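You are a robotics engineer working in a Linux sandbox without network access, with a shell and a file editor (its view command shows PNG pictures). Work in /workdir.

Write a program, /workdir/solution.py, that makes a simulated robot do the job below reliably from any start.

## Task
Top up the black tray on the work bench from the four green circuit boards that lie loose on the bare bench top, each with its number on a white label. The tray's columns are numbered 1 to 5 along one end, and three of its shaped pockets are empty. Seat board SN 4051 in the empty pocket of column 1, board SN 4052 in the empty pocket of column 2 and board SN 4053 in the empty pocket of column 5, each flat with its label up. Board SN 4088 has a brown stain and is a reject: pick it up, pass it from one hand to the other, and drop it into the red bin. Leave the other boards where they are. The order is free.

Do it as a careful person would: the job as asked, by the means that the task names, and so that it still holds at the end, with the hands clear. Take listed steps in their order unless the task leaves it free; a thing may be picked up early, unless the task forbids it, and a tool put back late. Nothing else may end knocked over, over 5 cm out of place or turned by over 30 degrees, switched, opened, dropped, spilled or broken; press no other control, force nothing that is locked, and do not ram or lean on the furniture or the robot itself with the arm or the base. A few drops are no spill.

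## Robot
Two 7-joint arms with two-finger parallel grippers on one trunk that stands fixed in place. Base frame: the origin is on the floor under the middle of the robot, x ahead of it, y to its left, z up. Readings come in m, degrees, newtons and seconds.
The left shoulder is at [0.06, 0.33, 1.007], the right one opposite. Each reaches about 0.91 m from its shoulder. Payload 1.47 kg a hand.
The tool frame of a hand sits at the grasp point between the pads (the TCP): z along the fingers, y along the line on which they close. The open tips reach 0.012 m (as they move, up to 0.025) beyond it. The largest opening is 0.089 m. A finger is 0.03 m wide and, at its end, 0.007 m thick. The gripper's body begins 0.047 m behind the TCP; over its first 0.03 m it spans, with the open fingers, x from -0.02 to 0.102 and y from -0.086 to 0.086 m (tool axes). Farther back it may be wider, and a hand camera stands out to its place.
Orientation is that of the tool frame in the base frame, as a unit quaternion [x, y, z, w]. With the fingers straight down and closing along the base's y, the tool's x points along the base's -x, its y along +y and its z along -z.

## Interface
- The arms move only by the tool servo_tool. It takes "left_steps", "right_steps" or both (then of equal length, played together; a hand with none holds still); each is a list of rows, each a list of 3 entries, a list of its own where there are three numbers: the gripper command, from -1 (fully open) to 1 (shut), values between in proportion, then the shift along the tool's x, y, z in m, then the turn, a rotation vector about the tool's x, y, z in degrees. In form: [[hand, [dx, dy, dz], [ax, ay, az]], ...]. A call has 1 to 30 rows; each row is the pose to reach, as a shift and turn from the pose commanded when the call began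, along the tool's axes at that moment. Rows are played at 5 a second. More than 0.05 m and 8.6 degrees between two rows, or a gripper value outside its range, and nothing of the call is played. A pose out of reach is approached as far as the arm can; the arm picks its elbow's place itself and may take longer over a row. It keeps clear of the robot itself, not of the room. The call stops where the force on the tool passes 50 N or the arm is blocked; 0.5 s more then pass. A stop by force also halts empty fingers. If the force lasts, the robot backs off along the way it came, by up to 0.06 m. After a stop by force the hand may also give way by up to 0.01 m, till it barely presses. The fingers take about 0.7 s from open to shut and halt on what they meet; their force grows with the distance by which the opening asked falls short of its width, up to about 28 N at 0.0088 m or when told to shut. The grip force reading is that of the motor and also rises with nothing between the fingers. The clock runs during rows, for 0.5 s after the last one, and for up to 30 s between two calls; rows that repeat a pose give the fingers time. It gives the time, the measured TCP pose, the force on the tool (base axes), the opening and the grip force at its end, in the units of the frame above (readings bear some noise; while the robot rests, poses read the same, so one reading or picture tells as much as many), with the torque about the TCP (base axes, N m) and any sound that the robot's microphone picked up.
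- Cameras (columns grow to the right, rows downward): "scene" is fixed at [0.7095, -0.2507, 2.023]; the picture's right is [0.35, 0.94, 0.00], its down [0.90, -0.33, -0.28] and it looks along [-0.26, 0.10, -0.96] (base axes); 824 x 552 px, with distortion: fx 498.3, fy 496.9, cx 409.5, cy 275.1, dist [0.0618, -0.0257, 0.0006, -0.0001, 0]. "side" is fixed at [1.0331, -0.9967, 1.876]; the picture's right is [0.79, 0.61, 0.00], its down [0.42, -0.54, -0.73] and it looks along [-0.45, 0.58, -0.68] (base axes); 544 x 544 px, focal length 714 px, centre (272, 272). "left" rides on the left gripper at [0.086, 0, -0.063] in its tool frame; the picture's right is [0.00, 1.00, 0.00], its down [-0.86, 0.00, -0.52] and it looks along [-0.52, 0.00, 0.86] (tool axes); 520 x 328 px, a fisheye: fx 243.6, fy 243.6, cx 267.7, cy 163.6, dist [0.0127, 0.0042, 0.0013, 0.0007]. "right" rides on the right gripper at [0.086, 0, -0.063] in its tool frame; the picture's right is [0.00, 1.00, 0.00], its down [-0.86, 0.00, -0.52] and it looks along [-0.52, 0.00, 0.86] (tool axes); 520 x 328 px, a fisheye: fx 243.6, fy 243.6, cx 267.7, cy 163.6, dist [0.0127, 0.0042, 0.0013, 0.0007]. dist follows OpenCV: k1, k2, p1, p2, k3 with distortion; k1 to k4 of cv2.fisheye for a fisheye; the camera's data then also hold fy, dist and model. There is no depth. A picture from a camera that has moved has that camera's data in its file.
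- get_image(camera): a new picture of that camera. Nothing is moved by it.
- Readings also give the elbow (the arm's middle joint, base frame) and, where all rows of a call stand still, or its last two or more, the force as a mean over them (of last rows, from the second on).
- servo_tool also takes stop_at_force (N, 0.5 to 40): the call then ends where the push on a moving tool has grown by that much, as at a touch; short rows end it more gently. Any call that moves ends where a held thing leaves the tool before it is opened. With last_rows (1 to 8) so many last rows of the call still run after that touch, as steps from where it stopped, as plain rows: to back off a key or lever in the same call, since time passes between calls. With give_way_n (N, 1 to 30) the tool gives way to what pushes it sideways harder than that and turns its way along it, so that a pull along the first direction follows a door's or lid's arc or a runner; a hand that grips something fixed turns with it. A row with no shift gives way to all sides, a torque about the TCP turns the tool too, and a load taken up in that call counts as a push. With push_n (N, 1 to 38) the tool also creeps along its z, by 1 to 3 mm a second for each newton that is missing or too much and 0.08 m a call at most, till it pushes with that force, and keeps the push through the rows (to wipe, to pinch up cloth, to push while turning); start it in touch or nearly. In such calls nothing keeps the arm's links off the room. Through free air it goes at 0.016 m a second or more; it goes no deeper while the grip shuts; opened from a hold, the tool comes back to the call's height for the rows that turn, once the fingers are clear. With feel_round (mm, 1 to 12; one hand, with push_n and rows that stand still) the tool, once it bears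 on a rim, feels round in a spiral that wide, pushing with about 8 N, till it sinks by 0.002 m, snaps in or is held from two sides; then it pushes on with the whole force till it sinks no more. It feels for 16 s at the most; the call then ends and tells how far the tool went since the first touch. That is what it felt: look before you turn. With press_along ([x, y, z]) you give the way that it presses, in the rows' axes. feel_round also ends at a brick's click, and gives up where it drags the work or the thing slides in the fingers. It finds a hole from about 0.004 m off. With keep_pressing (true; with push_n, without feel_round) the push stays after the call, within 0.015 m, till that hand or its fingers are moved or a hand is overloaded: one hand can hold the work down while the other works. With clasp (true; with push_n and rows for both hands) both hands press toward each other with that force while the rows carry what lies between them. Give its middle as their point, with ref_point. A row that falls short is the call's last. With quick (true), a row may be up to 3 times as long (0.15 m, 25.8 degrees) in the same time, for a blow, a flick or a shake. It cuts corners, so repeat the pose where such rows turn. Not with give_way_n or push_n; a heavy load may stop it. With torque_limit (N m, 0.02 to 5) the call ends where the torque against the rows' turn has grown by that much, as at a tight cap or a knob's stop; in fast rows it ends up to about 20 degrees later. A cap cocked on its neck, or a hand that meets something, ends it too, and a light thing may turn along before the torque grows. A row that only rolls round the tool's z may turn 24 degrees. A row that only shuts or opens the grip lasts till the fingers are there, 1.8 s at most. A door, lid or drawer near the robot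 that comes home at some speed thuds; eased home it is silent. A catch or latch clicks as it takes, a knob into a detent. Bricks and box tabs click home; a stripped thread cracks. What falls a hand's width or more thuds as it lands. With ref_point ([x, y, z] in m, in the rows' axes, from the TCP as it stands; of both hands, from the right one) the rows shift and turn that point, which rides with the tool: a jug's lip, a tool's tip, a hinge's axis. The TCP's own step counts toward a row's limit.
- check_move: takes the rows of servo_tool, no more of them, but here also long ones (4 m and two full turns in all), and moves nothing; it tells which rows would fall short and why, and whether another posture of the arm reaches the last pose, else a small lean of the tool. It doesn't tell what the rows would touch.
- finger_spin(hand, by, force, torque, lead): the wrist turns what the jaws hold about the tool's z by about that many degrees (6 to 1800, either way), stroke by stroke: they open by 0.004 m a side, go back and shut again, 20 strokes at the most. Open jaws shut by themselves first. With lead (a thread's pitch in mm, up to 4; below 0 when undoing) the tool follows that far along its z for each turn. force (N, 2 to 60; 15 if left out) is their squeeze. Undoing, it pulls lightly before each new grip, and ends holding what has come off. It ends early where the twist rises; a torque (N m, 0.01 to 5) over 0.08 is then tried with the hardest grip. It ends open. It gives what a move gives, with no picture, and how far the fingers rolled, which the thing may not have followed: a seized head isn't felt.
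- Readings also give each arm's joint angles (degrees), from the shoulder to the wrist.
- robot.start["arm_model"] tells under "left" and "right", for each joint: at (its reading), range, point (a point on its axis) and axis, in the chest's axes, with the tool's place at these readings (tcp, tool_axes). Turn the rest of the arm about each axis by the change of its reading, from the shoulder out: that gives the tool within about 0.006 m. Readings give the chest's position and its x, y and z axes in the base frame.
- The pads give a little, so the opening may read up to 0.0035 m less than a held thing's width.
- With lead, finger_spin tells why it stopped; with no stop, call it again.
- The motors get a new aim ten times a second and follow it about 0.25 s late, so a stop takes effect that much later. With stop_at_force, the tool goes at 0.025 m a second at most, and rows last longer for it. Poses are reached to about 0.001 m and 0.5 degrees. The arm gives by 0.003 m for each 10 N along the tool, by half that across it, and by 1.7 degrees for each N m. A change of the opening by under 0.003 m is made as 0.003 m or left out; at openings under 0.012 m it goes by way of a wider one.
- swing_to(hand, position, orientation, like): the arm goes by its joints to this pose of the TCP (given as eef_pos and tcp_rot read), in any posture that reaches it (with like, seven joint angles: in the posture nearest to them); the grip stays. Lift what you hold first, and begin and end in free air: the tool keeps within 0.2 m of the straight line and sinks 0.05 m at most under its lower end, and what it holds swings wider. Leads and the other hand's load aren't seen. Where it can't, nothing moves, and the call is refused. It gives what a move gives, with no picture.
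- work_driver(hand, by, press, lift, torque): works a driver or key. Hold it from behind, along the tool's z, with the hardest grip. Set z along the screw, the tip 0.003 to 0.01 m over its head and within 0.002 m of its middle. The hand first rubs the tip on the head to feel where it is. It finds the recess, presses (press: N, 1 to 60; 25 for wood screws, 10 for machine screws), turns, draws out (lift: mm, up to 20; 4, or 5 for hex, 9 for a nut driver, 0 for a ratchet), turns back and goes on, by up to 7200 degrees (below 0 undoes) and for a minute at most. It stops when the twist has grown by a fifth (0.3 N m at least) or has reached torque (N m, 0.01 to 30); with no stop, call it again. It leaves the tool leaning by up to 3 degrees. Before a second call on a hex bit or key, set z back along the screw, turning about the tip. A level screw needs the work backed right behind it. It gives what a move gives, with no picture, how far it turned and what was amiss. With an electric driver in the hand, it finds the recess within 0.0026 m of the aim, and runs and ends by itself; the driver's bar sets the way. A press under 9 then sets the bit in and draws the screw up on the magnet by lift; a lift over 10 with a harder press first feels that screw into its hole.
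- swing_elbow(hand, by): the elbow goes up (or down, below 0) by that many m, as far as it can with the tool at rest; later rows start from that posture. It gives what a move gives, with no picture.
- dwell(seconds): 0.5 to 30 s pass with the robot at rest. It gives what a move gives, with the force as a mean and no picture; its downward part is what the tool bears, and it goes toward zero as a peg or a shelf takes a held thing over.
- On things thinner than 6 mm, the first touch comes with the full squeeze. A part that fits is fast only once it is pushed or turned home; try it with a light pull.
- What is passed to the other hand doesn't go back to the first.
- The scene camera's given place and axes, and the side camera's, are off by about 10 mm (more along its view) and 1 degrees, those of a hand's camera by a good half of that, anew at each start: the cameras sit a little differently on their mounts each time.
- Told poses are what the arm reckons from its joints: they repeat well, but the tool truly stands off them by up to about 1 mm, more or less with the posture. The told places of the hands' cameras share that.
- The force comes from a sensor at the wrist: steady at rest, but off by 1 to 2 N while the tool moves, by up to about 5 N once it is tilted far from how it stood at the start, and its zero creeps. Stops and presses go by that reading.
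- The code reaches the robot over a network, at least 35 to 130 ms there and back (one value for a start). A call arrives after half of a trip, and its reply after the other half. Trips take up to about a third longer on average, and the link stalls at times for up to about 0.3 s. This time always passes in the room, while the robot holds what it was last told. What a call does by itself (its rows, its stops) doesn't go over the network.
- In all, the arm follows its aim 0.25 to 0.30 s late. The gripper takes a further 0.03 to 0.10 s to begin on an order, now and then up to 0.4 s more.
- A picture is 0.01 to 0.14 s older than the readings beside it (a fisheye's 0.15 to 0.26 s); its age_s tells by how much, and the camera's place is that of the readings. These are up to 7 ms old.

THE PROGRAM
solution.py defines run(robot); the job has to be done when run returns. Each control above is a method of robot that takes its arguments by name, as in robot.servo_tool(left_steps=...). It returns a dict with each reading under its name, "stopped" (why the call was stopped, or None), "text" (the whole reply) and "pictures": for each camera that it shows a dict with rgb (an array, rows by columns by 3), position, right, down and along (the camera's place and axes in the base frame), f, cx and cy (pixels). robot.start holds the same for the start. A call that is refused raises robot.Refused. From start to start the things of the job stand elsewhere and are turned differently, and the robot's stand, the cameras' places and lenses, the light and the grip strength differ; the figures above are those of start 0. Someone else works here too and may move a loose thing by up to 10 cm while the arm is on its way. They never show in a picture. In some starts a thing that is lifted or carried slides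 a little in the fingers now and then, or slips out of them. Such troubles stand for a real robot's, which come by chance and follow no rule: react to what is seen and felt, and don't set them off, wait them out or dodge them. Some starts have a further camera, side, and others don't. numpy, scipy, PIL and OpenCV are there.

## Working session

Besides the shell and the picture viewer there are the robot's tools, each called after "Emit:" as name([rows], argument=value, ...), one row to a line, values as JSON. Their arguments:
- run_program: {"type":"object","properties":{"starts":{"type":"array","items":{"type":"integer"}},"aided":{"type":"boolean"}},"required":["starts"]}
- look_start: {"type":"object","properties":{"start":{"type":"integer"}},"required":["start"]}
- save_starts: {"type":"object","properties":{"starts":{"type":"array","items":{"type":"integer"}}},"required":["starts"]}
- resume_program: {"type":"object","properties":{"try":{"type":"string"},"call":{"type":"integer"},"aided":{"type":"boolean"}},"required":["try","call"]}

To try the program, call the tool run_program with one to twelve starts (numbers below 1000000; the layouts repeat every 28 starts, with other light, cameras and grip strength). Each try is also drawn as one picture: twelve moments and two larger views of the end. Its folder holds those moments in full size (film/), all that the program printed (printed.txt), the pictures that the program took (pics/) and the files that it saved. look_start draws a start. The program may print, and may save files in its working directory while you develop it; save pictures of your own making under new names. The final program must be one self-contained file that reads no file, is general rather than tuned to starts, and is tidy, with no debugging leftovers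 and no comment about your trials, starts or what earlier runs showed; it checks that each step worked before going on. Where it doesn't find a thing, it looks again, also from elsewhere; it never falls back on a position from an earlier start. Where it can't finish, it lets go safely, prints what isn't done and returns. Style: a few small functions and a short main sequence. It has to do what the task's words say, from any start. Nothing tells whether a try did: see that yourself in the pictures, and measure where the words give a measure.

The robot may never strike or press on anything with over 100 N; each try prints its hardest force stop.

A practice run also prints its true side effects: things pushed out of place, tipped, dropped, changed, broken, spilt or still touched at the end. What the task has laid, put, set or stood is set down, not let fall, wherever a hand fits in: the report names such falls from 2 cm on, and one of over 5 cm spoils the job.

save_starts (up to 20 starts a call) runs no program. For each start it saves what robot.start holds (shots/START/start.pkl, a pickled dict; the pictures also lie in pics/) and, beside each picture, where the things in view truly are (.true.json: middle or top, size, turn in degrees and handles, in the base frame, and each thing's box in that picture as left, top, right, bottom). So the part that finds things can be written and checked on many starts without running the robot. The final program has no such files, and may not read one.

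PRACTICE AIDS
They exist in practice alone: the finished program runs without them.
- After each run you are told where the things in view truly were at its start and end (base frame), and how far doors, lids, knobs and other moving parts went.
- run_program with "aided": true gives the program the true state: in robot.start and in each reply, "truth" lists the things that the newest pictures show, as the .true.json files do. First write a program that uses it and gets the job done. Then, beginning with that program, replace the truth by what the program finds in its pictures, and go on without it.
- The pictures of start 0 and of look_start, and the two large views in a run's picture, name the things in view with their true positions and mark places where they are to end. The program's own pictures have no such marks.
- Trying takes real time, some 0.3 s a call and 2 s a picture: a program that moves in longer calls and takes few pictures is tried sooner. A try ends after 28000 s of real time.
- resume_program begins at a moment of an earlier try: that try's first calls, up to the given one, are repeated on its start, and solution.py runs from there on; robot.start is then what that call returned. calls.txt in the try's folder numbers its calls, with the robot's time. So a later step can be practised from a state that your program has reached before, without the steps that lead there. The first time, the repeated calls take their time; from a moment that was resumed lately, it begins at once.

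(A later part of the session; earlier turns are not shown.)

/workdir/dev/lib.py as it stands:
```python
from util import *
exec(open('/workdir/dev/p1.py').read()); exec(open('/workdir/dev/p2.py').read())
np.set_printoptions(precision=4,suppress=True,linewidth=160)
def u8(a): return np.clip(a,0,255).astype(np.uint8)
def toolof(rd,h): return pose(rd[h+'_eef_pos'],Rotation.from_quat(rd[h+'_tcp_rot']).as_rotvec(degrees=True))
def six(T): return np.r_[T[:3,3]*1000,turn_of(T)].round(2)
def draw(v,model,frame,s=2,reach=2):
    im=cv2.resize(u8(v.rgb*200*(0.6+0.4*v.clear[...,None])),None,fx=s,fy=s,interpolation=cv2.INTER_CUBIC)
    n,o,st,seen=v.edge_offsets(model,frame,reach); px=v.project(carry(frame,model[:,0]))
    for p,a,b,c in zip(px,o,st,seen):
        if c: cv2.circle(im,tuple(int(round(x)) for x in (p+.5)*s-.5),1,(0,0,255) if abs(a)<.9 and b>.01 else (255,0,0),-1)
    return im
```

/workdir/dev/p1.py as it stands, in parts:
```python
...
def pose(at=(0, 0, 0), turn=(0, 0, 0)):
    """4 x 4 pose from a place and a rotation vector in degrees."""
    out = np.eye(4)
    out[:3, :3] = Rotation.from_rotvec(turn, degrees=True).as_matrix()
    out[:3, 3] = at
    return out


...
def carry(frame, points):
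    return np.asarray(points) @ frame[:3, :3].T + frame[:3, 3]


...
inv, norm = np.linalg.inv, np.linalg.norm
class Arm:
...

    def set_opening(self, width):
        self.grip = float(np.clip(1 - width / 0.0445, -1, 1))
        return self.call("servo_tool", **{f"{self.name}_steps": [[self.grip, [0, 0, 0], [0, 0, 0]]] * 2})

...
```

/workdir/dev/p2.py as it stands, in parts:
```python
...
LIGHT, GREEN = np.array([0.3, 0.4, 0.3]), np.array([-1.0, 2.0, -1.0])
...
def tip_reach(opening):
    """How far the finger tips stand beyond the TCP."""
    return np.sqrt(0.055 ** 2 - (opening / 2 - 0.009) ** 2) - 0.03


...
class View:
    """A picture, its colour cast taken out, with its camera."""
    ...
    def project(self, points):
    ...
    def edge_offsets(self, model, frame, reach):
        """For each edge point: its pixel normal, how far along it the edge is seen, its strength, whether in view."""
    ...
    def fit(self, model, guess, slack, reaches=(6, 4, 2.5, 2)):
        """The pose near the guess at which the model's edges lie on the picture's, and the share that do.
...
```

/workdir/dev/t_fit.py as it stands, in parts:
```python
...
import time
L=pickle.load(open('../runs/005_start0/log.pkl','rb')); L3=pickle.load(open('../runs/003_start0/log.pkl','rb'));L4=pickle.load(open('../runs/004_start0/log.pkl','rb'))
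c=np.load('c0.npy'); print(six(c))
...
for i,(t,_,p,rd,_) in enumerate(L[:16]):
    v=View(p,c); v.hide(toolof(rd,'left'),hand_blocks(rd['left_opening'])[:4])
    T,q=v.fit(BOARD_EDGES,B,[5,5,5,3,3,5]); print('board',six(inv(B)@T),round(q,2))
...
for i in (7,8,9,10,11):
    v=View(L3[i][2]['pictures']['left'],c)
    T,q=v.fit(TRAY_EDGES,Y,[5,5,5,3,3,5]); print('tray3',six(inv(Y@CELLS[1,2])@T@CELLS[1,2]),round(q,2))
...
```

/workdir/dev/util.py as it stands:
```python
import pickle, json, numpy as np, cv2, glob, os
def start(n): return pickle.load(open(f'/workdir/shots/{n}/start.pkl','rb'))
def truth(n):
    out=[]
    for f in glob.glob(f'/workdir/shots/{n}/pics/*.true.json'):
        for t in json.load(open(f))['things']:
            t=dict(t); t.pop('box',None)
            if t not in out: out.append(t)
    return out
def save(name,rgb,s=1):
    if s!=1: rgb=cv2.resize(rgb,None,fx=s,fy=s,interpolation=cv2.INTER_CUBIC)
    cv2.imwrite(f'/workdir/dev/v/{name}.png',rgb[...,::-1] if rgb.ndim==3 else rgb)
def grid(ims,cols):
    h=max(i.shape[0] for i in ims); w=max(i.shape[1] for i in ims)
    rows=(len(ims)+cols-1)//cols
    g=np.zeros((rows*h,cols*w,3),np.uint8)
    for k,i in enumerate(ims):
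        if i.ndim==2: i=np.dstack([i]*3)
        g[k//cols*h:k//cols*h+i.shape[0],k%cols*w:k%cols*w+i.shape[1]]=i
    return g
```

View /workdir/dev/v/a.png

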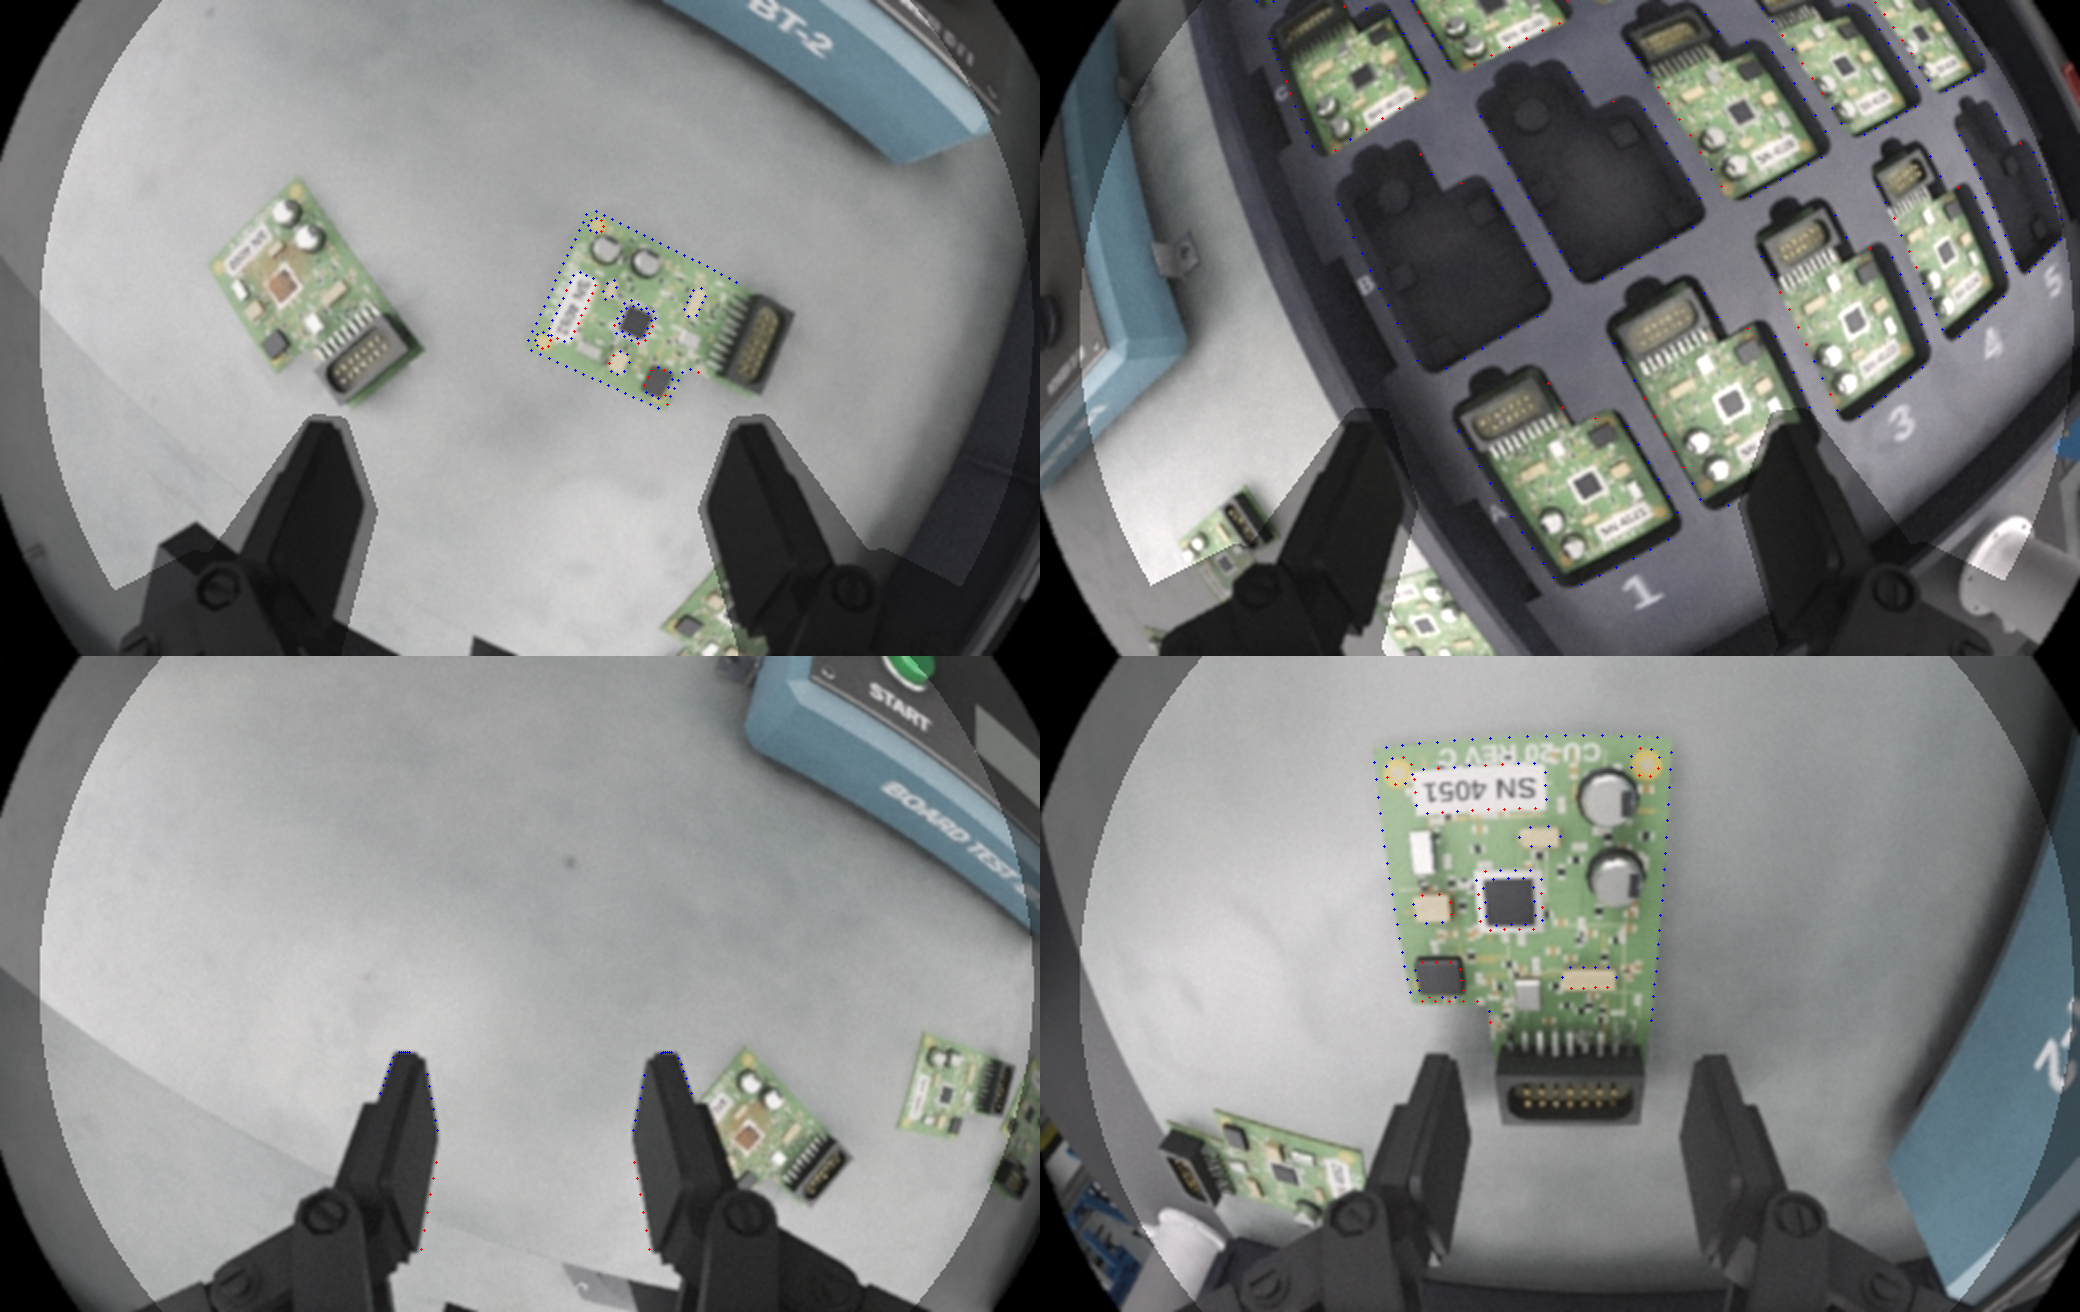

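```bash
cd /workdir/dev; cat > cal4.py <<'E'
from lib import *
from scipy.optimize import least_squares
L=pickle.load(open('../runs/005_start0/log.pkl','rb')); L3=pickle.load(open('../runs/003_start0/log.pkl','rb'));L4=pickle.load(open('../runs/004_start0/log.pkl','rb'))
c=np.load('c0.npy')
def finger_edges(opening,p=[16,7.2,0,-16.5,0,2.,.0]):
    half, tip = opening / 2, tip_reach(opening)
    a,b,t,xb,yi,ch,_=np.array(p)/1000
    rows = []
    for side in (-1, 1):
        x, y, z = np.eye(3) * [1, side, 1]
        for k in np.linspace(0, 1, 6):
            rows += [[a * x + (half + b) * y + (tip - 0.002 - 0.012 * k) * z, z, y, LIGHT],
                     [a * x + (half + 0.0035 + 0.0025 * k) * y + (tip+t) * z, y, z, LIGHT],
                     [xb * x + (half+yi) * y + (tip - 0.008 - 0.026 * k) * z, z, -y, LIGHT],
                     [(0.01 - 0.02 * k) * x + (half+yi) * y + (tip - ch) * z, x, -y, LIGHT]]
    return np.array(rows)
S=[(View(p,c),toolof(rd,'left'),rd['left_opening']) for t,_,p,rd,_ in L[30:35]+[L[0],L[5]]]
p0=np.array([16,7.2,0,-16.5,0,2.,0,0,0,0])
for it in range(3):
    obs=[]
    def T(tool,p): return tool@pose(p[7:]/1000)
    for v,tool,o in S:
        M=finger_edges(o,p0[:7]); n,off,st,seen=v.edge_offsets(M,T(tool,p0),4 if it==0 else 2); obs.append((n,(v.project(carry(T(tool,p0),M[:,0]))*n).sum(1)+off))
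    def res(p):
        return np.concatenate([((v.project(carry(T(tool,p),finger_edges(o,p[:7])[:,0]))*n).sum(1)-d) for (v,tool,o),(n,d) in zip(S,obs)]+[[(p[0]-16)*3,p[2]*10,p[6],(p[0]+p[3])*3,p[4]*3]])
    r=least_squares(res,p0,loss='cauchy',f_scale=.3); p0=r.x; print(p0.round(2),np.median(np.abs(r.fun)))
print(r.fun[:-5].reshape(len(S),2,6,4).mean(2).reshape(len(S),-1).round(2))
for n in range(28):
    s=start(n); o=''
    for h in ('left','right'):
        v=View(s['pictures'][h]); tool=toolof(s,h); M=finger_edges(s[h+'_opening'],p0[:7])
        T,q=v.fit(M,tool,[5,5,5,.01,.01,.01],(20,12,6,3,2)); o+=f' {h} {six(inv(tool)@T)[:3]} {q:.2f} {(inv(tool)@v.camera)[:3,3]*1000}'
    print(n,o)
E
python3 cal4.py
```

```text
[ 15.99   6.8    0.   -14.42   0.2   -1.21   0.     0.39  -1.2   -1.51] 0.2058171030523681
[ 15.99   6.8   -0.   -14.43   0.2   -1.27  -0.     0.42  -1.21  -1.54] 0.18644333336703767
[ 15.99   6.8   -0.   -14.43   0.2   -1.27  -0.     0.42  -1.21  -1.53] 0.18498492843502845
[[ 0.02 -0.42  0.16 -0.02 -0.13  0.24 -0.07  0.09]
 [ 0.11 -0.27  0.15 -0.02 -0.08  0.29 -0.09 -0.11]
 [ 0.07  0.11  0.   -0.05  0.1   0.18 -0.18 -0.21]
 [-0.22  0.29  0.4   0.33 -0.31  0.17  0.09  0.13]
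 [ 0.18  0.01  0.07  0.01  0.1  -0.09 -0.26 -0.13]
 [-0.   -1.41  0.44 -0.79 -0.92 -0.53  0.53  0.29]
 [ 0.41 -1.29 -1.9  -2.05 -3.   -0.87  0.24  2.01]]
0  left [ 0.01  0.69 -0.38] 0.82 [ 86.129    0.8551 -63.5261] right [-5.27 -4.49 12.17] 0.30 [ 85.7986  -0.7716 -64.1   ]
1  left [-13.64  -4.19   9.02] 0.68 [ 84.8  -0.4 -60. ] right [-11.1   -3.86  10.51] 0.61 [ 82.9241   0.3028 -60.3343]
2  left [-3.4  -2.32  3.02] 0.68 [ 86.4  -0.1 -63.5] right [7.86 3.48 6.34] 0.49 [ 88.1242   0.3758 -62.0248]
3  left [ 5.73 -7.03 -4.63] 0.86 [ 86.6   0.2 -63.4] right [ 5.15  3.75 -7.68] 0.68 [ 85.7712  -0.6441 -63.8729]
4  left [-5.07  1.45 -3.53] 0.91 [ 85.727    0.8    -63.4287] right [-4.78 -3.49 -1.94] 0.64 [ 86.3  -0.4 -63.9]
5  left [-0.69 -0.97 -0.17] 0.88 [ 86.1  -0.6 -63.4] right [ 0.51  1.48 -2.16] 0.58 [ 86.5284   0.9    -64.1271]
6  left [-1.15  4.06 -7.14] 0.65 [ 86.7988  -0.6464 -63.6012] right [ 3.87  7.1  -4.45] 0.84 [ 85.6276   0.5171 -63.7331]
7  left [-0.25  5.36 -8.73] 0.77 [ 86.5008   0.327  -63.5   ] right [-8.35  4.09  1.7 ] 0.74 [ 85.428   -0.128  -63.9291]
8  left [ 9.28 -3.23 -6.99] 0.67 [ 85.9726   0.3    -63.7721] right [  1.9    0.31 -11.04] 0.80 [ 86.2     -1.172  -64.0025]
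9  left [ 4.21 -1.53 -2.82] 0.82 [ 86.699   -0.5734 -63.4   ] right [-10.69   3.79   3.19] 0.72 [ 85.9018   0.8282 -63.7   ]
10  left [ 5.25  2.51 -8.37] 0.34 [ 85.8   0.2 -63.7] right [ 0.96  1.31 -1.49] 0.67 [ 86.7994  -0.346  -63.8006]
11  left [ 1.88 -3.73 -9.69] 0.76 [ 86.099   -0.5454 -63.401 ] right [-1.97 -0.55 -2.8 ] 0.65 [ 86.5   0.4 -63.8]
12  left [-6.66  5.83 -0.52] 0.62 [ 85.4  -0.2 -63.6] right [-4.35 -0.75  2.68] 0.65 [ 87.1724   0.3    -63.8745]
13  left [  4.2    8.57 -11.7 ] 0.93 [ 86.199    0.7268 -63.5979] right [-7.24  1.    3.69] 0.67 [ 86.3  -1.3 -64.2]
14  left [-0.69 -0.14 -9.08] 0.78 [ 86.3295  -0.3277 -63.5286] right [-6.71 -4.93  5.28] 0.67 [ 86.4   1.  -64.1]
15  left [-1.87  1.4   4.91] 0.60 [ 85.7      0.227  -63.4997] right [ 3.86 -2.08 -0.36] 0.27 [ 86.8992  -0.4738 -63.8   ]
16  left [ 4.34 -1.6  -5.32] 0.88 [ 85.6  -0.4 -63.6] right [ 0.47  4.9  12.25] 0.36 [ 87.1   0.7 -64.2]
17  left [ 4.56  2.37 -8.97] 0.68 [ 85.6  -0.6 -63.5] right [-1.48  0.84 -1.32] 0.67 [ 87.001   0.426 -63.9  ]
18  left [-3.6   0.46 -0.89] 0.78 [ 87.      -0.173  -63.5005] right [ 0.82  2.37 -0.32] 0.66 [ 85.4      0.2726 -63.7007]
19  left [ 3.57  0.96 -2.39] 0.58 [ 86.2258  -0.7451 -63.5291] right [-7.15  1.73  9.4 ] 0.42 [ 86.3313   1.2275 -64.2275]
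20  left [-1.27 -0.98 -2.82] 0.58 [ 86.8735   0.2801 -63.5729] right [-7.32  5.22 -2.78] 0.94 [ 85.3278   0.1    -63.8295]
21  left [-2.53 -6.4   0.43] 0.55 [ 85.7   0.6 -63.5] right [-8.37 -1.33  3.58] 0.39 [ 86.5  -0.7 -64.1]
22  left [  6.93   0.44 -10.  ] 0.77 [ 85.4006   0.2292 -63.6   ] right [ 4.2   5.23 -2.52] 0.69 [ 86.9449  -0.1449 -63.9494]
23  left [ 4.15 -9.02  0.61] 0.92 [ 86.7  -0.3 -63.5] right [-3.58 -4.25 -5.62] 0.70 [ 85.6   0.9 -64. ]
24  left [-0.58 -0.23 -7.04] 0.75 [ 86.1469  -1.0265 -63.4432] right [-1.58  1.24 -3.24] 0.45 [ 86.3707   0.7729 -64.0729]
25  left [-3.93 -4.69  5.31] 0.83 [ 86.2018   0.8276 -63.5   ] right [10.   -3.06 -4.26] 0.36 [ 85.9718  -0.8718 -64.1739]
26  left [ 1.   -4.69  2.18] 0.68 [ 85.6986  -0.7714 -63.6   ] right [ 6.38 -1.47 -7.06] 0.70 [ 87.    0.6 -64.4]
27  left [ 7.67  6.23 -9.8 ] 0.78 [ 86.301    0.4274 -63.2   ] right [ 0.92  1.21 -3.95] 0.51 [ 85.7282  -0.7282 -64.0273]
```

```bash
cd /workdir; ls; ls dev; cat dev/p1.py
```

```text
dev
pics
runs
shots
solution.py
start0
base.py
c0.npy
cal1.py
cal2.py
cal3.py
cal4.py
expl.py
kin.py
lib.py
p1.py
p2.py
t_fit.py
t_ik.py
util.py
v
import itertools

import cv2
import numpy as np
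from scipy.ndimage import gaussian_filter1d
from scipy.spatial.transform import Rotation

UP = np.array([0.0, 0.0, 1.0])


class Trouble(Exception):
    """A step did not work."""


# ---------------------------------------------------------------- poses

def pose(at=(0, 0, 0), turn=(0, 0, 0)):
    """4 x 4 pose from a place and a rotation vector in degrees."""
    out = np.eye(4)
    out[:3, :3] = Rotation.from_rotvec(turn, degrees=True).as_matrix()
    out[:3, 3] = at
    return out


def turn_of(frame):
    return Rotation.from_matrix(frame[:3, :3]).as_rotvec(degrees=True)


def heading(frame):
    return np.degrees(np.arctan2(frame[1, 0], frame[0, 0]))


def carry(frame, points):
    return np.asarray(points) @ frame[:3, :3].T + frame[:3, 3]


def gap(one, other):
    """Distance (m) and angle (degrees) between two poses."""
    step = inv(one) @ other
    return norm(step[:3, 3]), norm(turn_of(step))


def pointing_down(yaw, lean=0.0):
    """Tool turned so that its x has this heading; a lean lifts the camera's side."""
    return pose(turn=(0, 0, yaw)) @ pose(turn=(180, 0, 0)) @ pose(turn=(0, lean, 0))


inv, norm = np.linalg.inv, np.linalg.norm


class Arm:
    def __init__(self, robot, readings, name):
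        self.robot, self.readings, self.name = robot, readings, name
        model = robot.start["arm_model"][name]
        chest = np.eye(4)
        chest[:3, :3] = np.transpose(robot.start["chest axes"])
        chest[:3, 3] = robot.start["chest position"]
        self.rest = np.radians(model["at"])
        self.limit = np.radians(model["range"]) + np.radians([8, -8])
        self.points = carry(chest, model["point"])
        axes = np.array(model["axis"]) @ chest[:3, :3].T
        self.axes = axes / norm(axes, axis=1, keepdims=True)
        self.home = np.eye(4)
        self.home[:3] = np.column_stack([*model["tool_axes"], model["tcp"]])
        self.home = chest @ self.home
        self.shoulder = self.points[0]
        self.grip = -1.0

    def read(self, what):
        return np.array(self.readings[f"{self.name}_{what}"])

    @property
    def tool(self):
        return pose(self.read("eef_pos"), Rotation.from_quat(self.read("tcp_rot")).as_rotvec(degrees=True))

    @property
    def joints(self):
        return np.radians(self.read("joint angles"))

    def forward(self, joints):
        """Tool poses, joint places and joint axes for rows of joint angles."""
        frame = np.tile(np.eye(4), (len(joints), 1, 1))
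        places, axes = [], []
        for point, axis, angle in zip(self.points, self.axes, (joints - self.rest).T):
            places.append(frame[:, :3, :3] @ point + frame[:, :3, 3])
            axes.append(frame[:, :3, :3] @ axis)
            link = np.tile(np.eye(4), (len(joints), 1, 1))
            link[:, :3, :3] = Rotation.from_rotvec(angle[:, None] * axis).as_matrix()
            link[:, :3, 3] = point - link[:, :3, :3] @ point
            frame = frame @ link
        return frame @ self.home, np.stack(places, 1), np.stack(axes, 1)

    def solve(self, goals, joints, rounds=40):
        """Joint angles near the given ones that reach the goals, and whether they do."""
        for _ in range(rounds):
            tools, places, axes = self.forward(joints)
            twist = Rotation.from_matrix(goals[..., :3, :3] @ tools[:, :3, :3].transpose(0, 2, 1)).as_rotvec()
            error = np.hstack([goals[..., :3, 3] - tools[:, :3, 3], 0.2 * twist])
            slope = np.concatenate([np.cross(axes, tools[:, None, :3, 3] - places), 0.2 * axes], 2)
            pull = (slope @ error[..., None])[..., 0]
            slope[((joints <= self.limit[:, 0]) & (pull < 0)) | ((joints >= self.limit[:, 1]) & (pull > 0))] = 0
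            step = (slope @ np.linalg.solve(slope.transpose(0, 2, 1) @ slope + 2e-4 * np.eye(6), error[..., None]))[..., 0]
            step /= np.maximum(1, np.abs(step).max(1, keepdims=True) / 0.4)
            joints = np.clip(joints + step, *self.limit.T)
        return joints, norm(error, axis=1) < 5e-4

    def postures(self, goal):
        """Postures that reach the goal with the elbow well up, with their costs, the easiest first."""
        bearing = np.degrees(np.arctan2(*(goal[:2, 3] - self.shoulder[:2])[::-1])) * self.axes[0, 2]
        seeds = np.radians([[bearing - swivel, 30, swivel, 80, roll, 80, spin]
                            for swivel in (-50, 0, 50) for roll in (-80, 0, 80) for spin in (-120, 0, 120)])
        joints, reached = self.solve(goal, seeds)
        elbow = self.forward(joints)[1][:, 3, 2] - self.shoulder[2]
        room = np.minimum(joints - self.limit[:, 0], self.limit[:, 1] - joints).min(1)
        cost = 4 * np.maximum(0, 0.3 - room) + 3 * np.maximum(0, 0.7 - joints[:, 3]) + 0.3 * np.abs(joints[:, [2, 4]]).sum(1)
        usable = np.flatnonzero(reached & (elbow > 0.08) & (joints[:, 3] > 0.52))
        return sorted(((cost[k], joints[k]) for k in usable), key=lambda found: found[0])

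    def call(self, method, **arguments):
        reply = getattr(self.robot, method)(**arguments)
        self.readings.update(reply)
        return reply["stopped"]

    def move(self, goal, step=0.03, **options):
        """Straight move; tells why it was stopped, if it was."""
        way = inv(self.tool) @ goal
        shift, turn = way[:3, 3], turn_of(way)
        count = int(np.clip(np.ceil(max(norm(shift) / step, norm(turn) / 6)), 1, 29))
        rows = [[self.grip, (shift * k / count).tolist(), (turn * k / count).tolist()] for k in [*range(1, count + 1), count]]
        return self.call("servo_tool", **{f"{self.name}_steps": rows}, **options)

    def set_opening(self, width):
        self.grip = float(np.clip(1 - width / 0.0445, -1, 1))
        return self.call("servo_tool", **{f"{self.name}_steps": [[self.grip, [0, 0, 0], [0, 0, 0]]] * 2})

    def swing(self, goal, joints):
        return self.call("swing_to", hand=self.name, position=goal[:3, 3].tolist(),
                         orientation=Rotation.from_matrix(goal[:3, :3]).as_quat().tolist(), like=np.degrees(joints).tolist())
```

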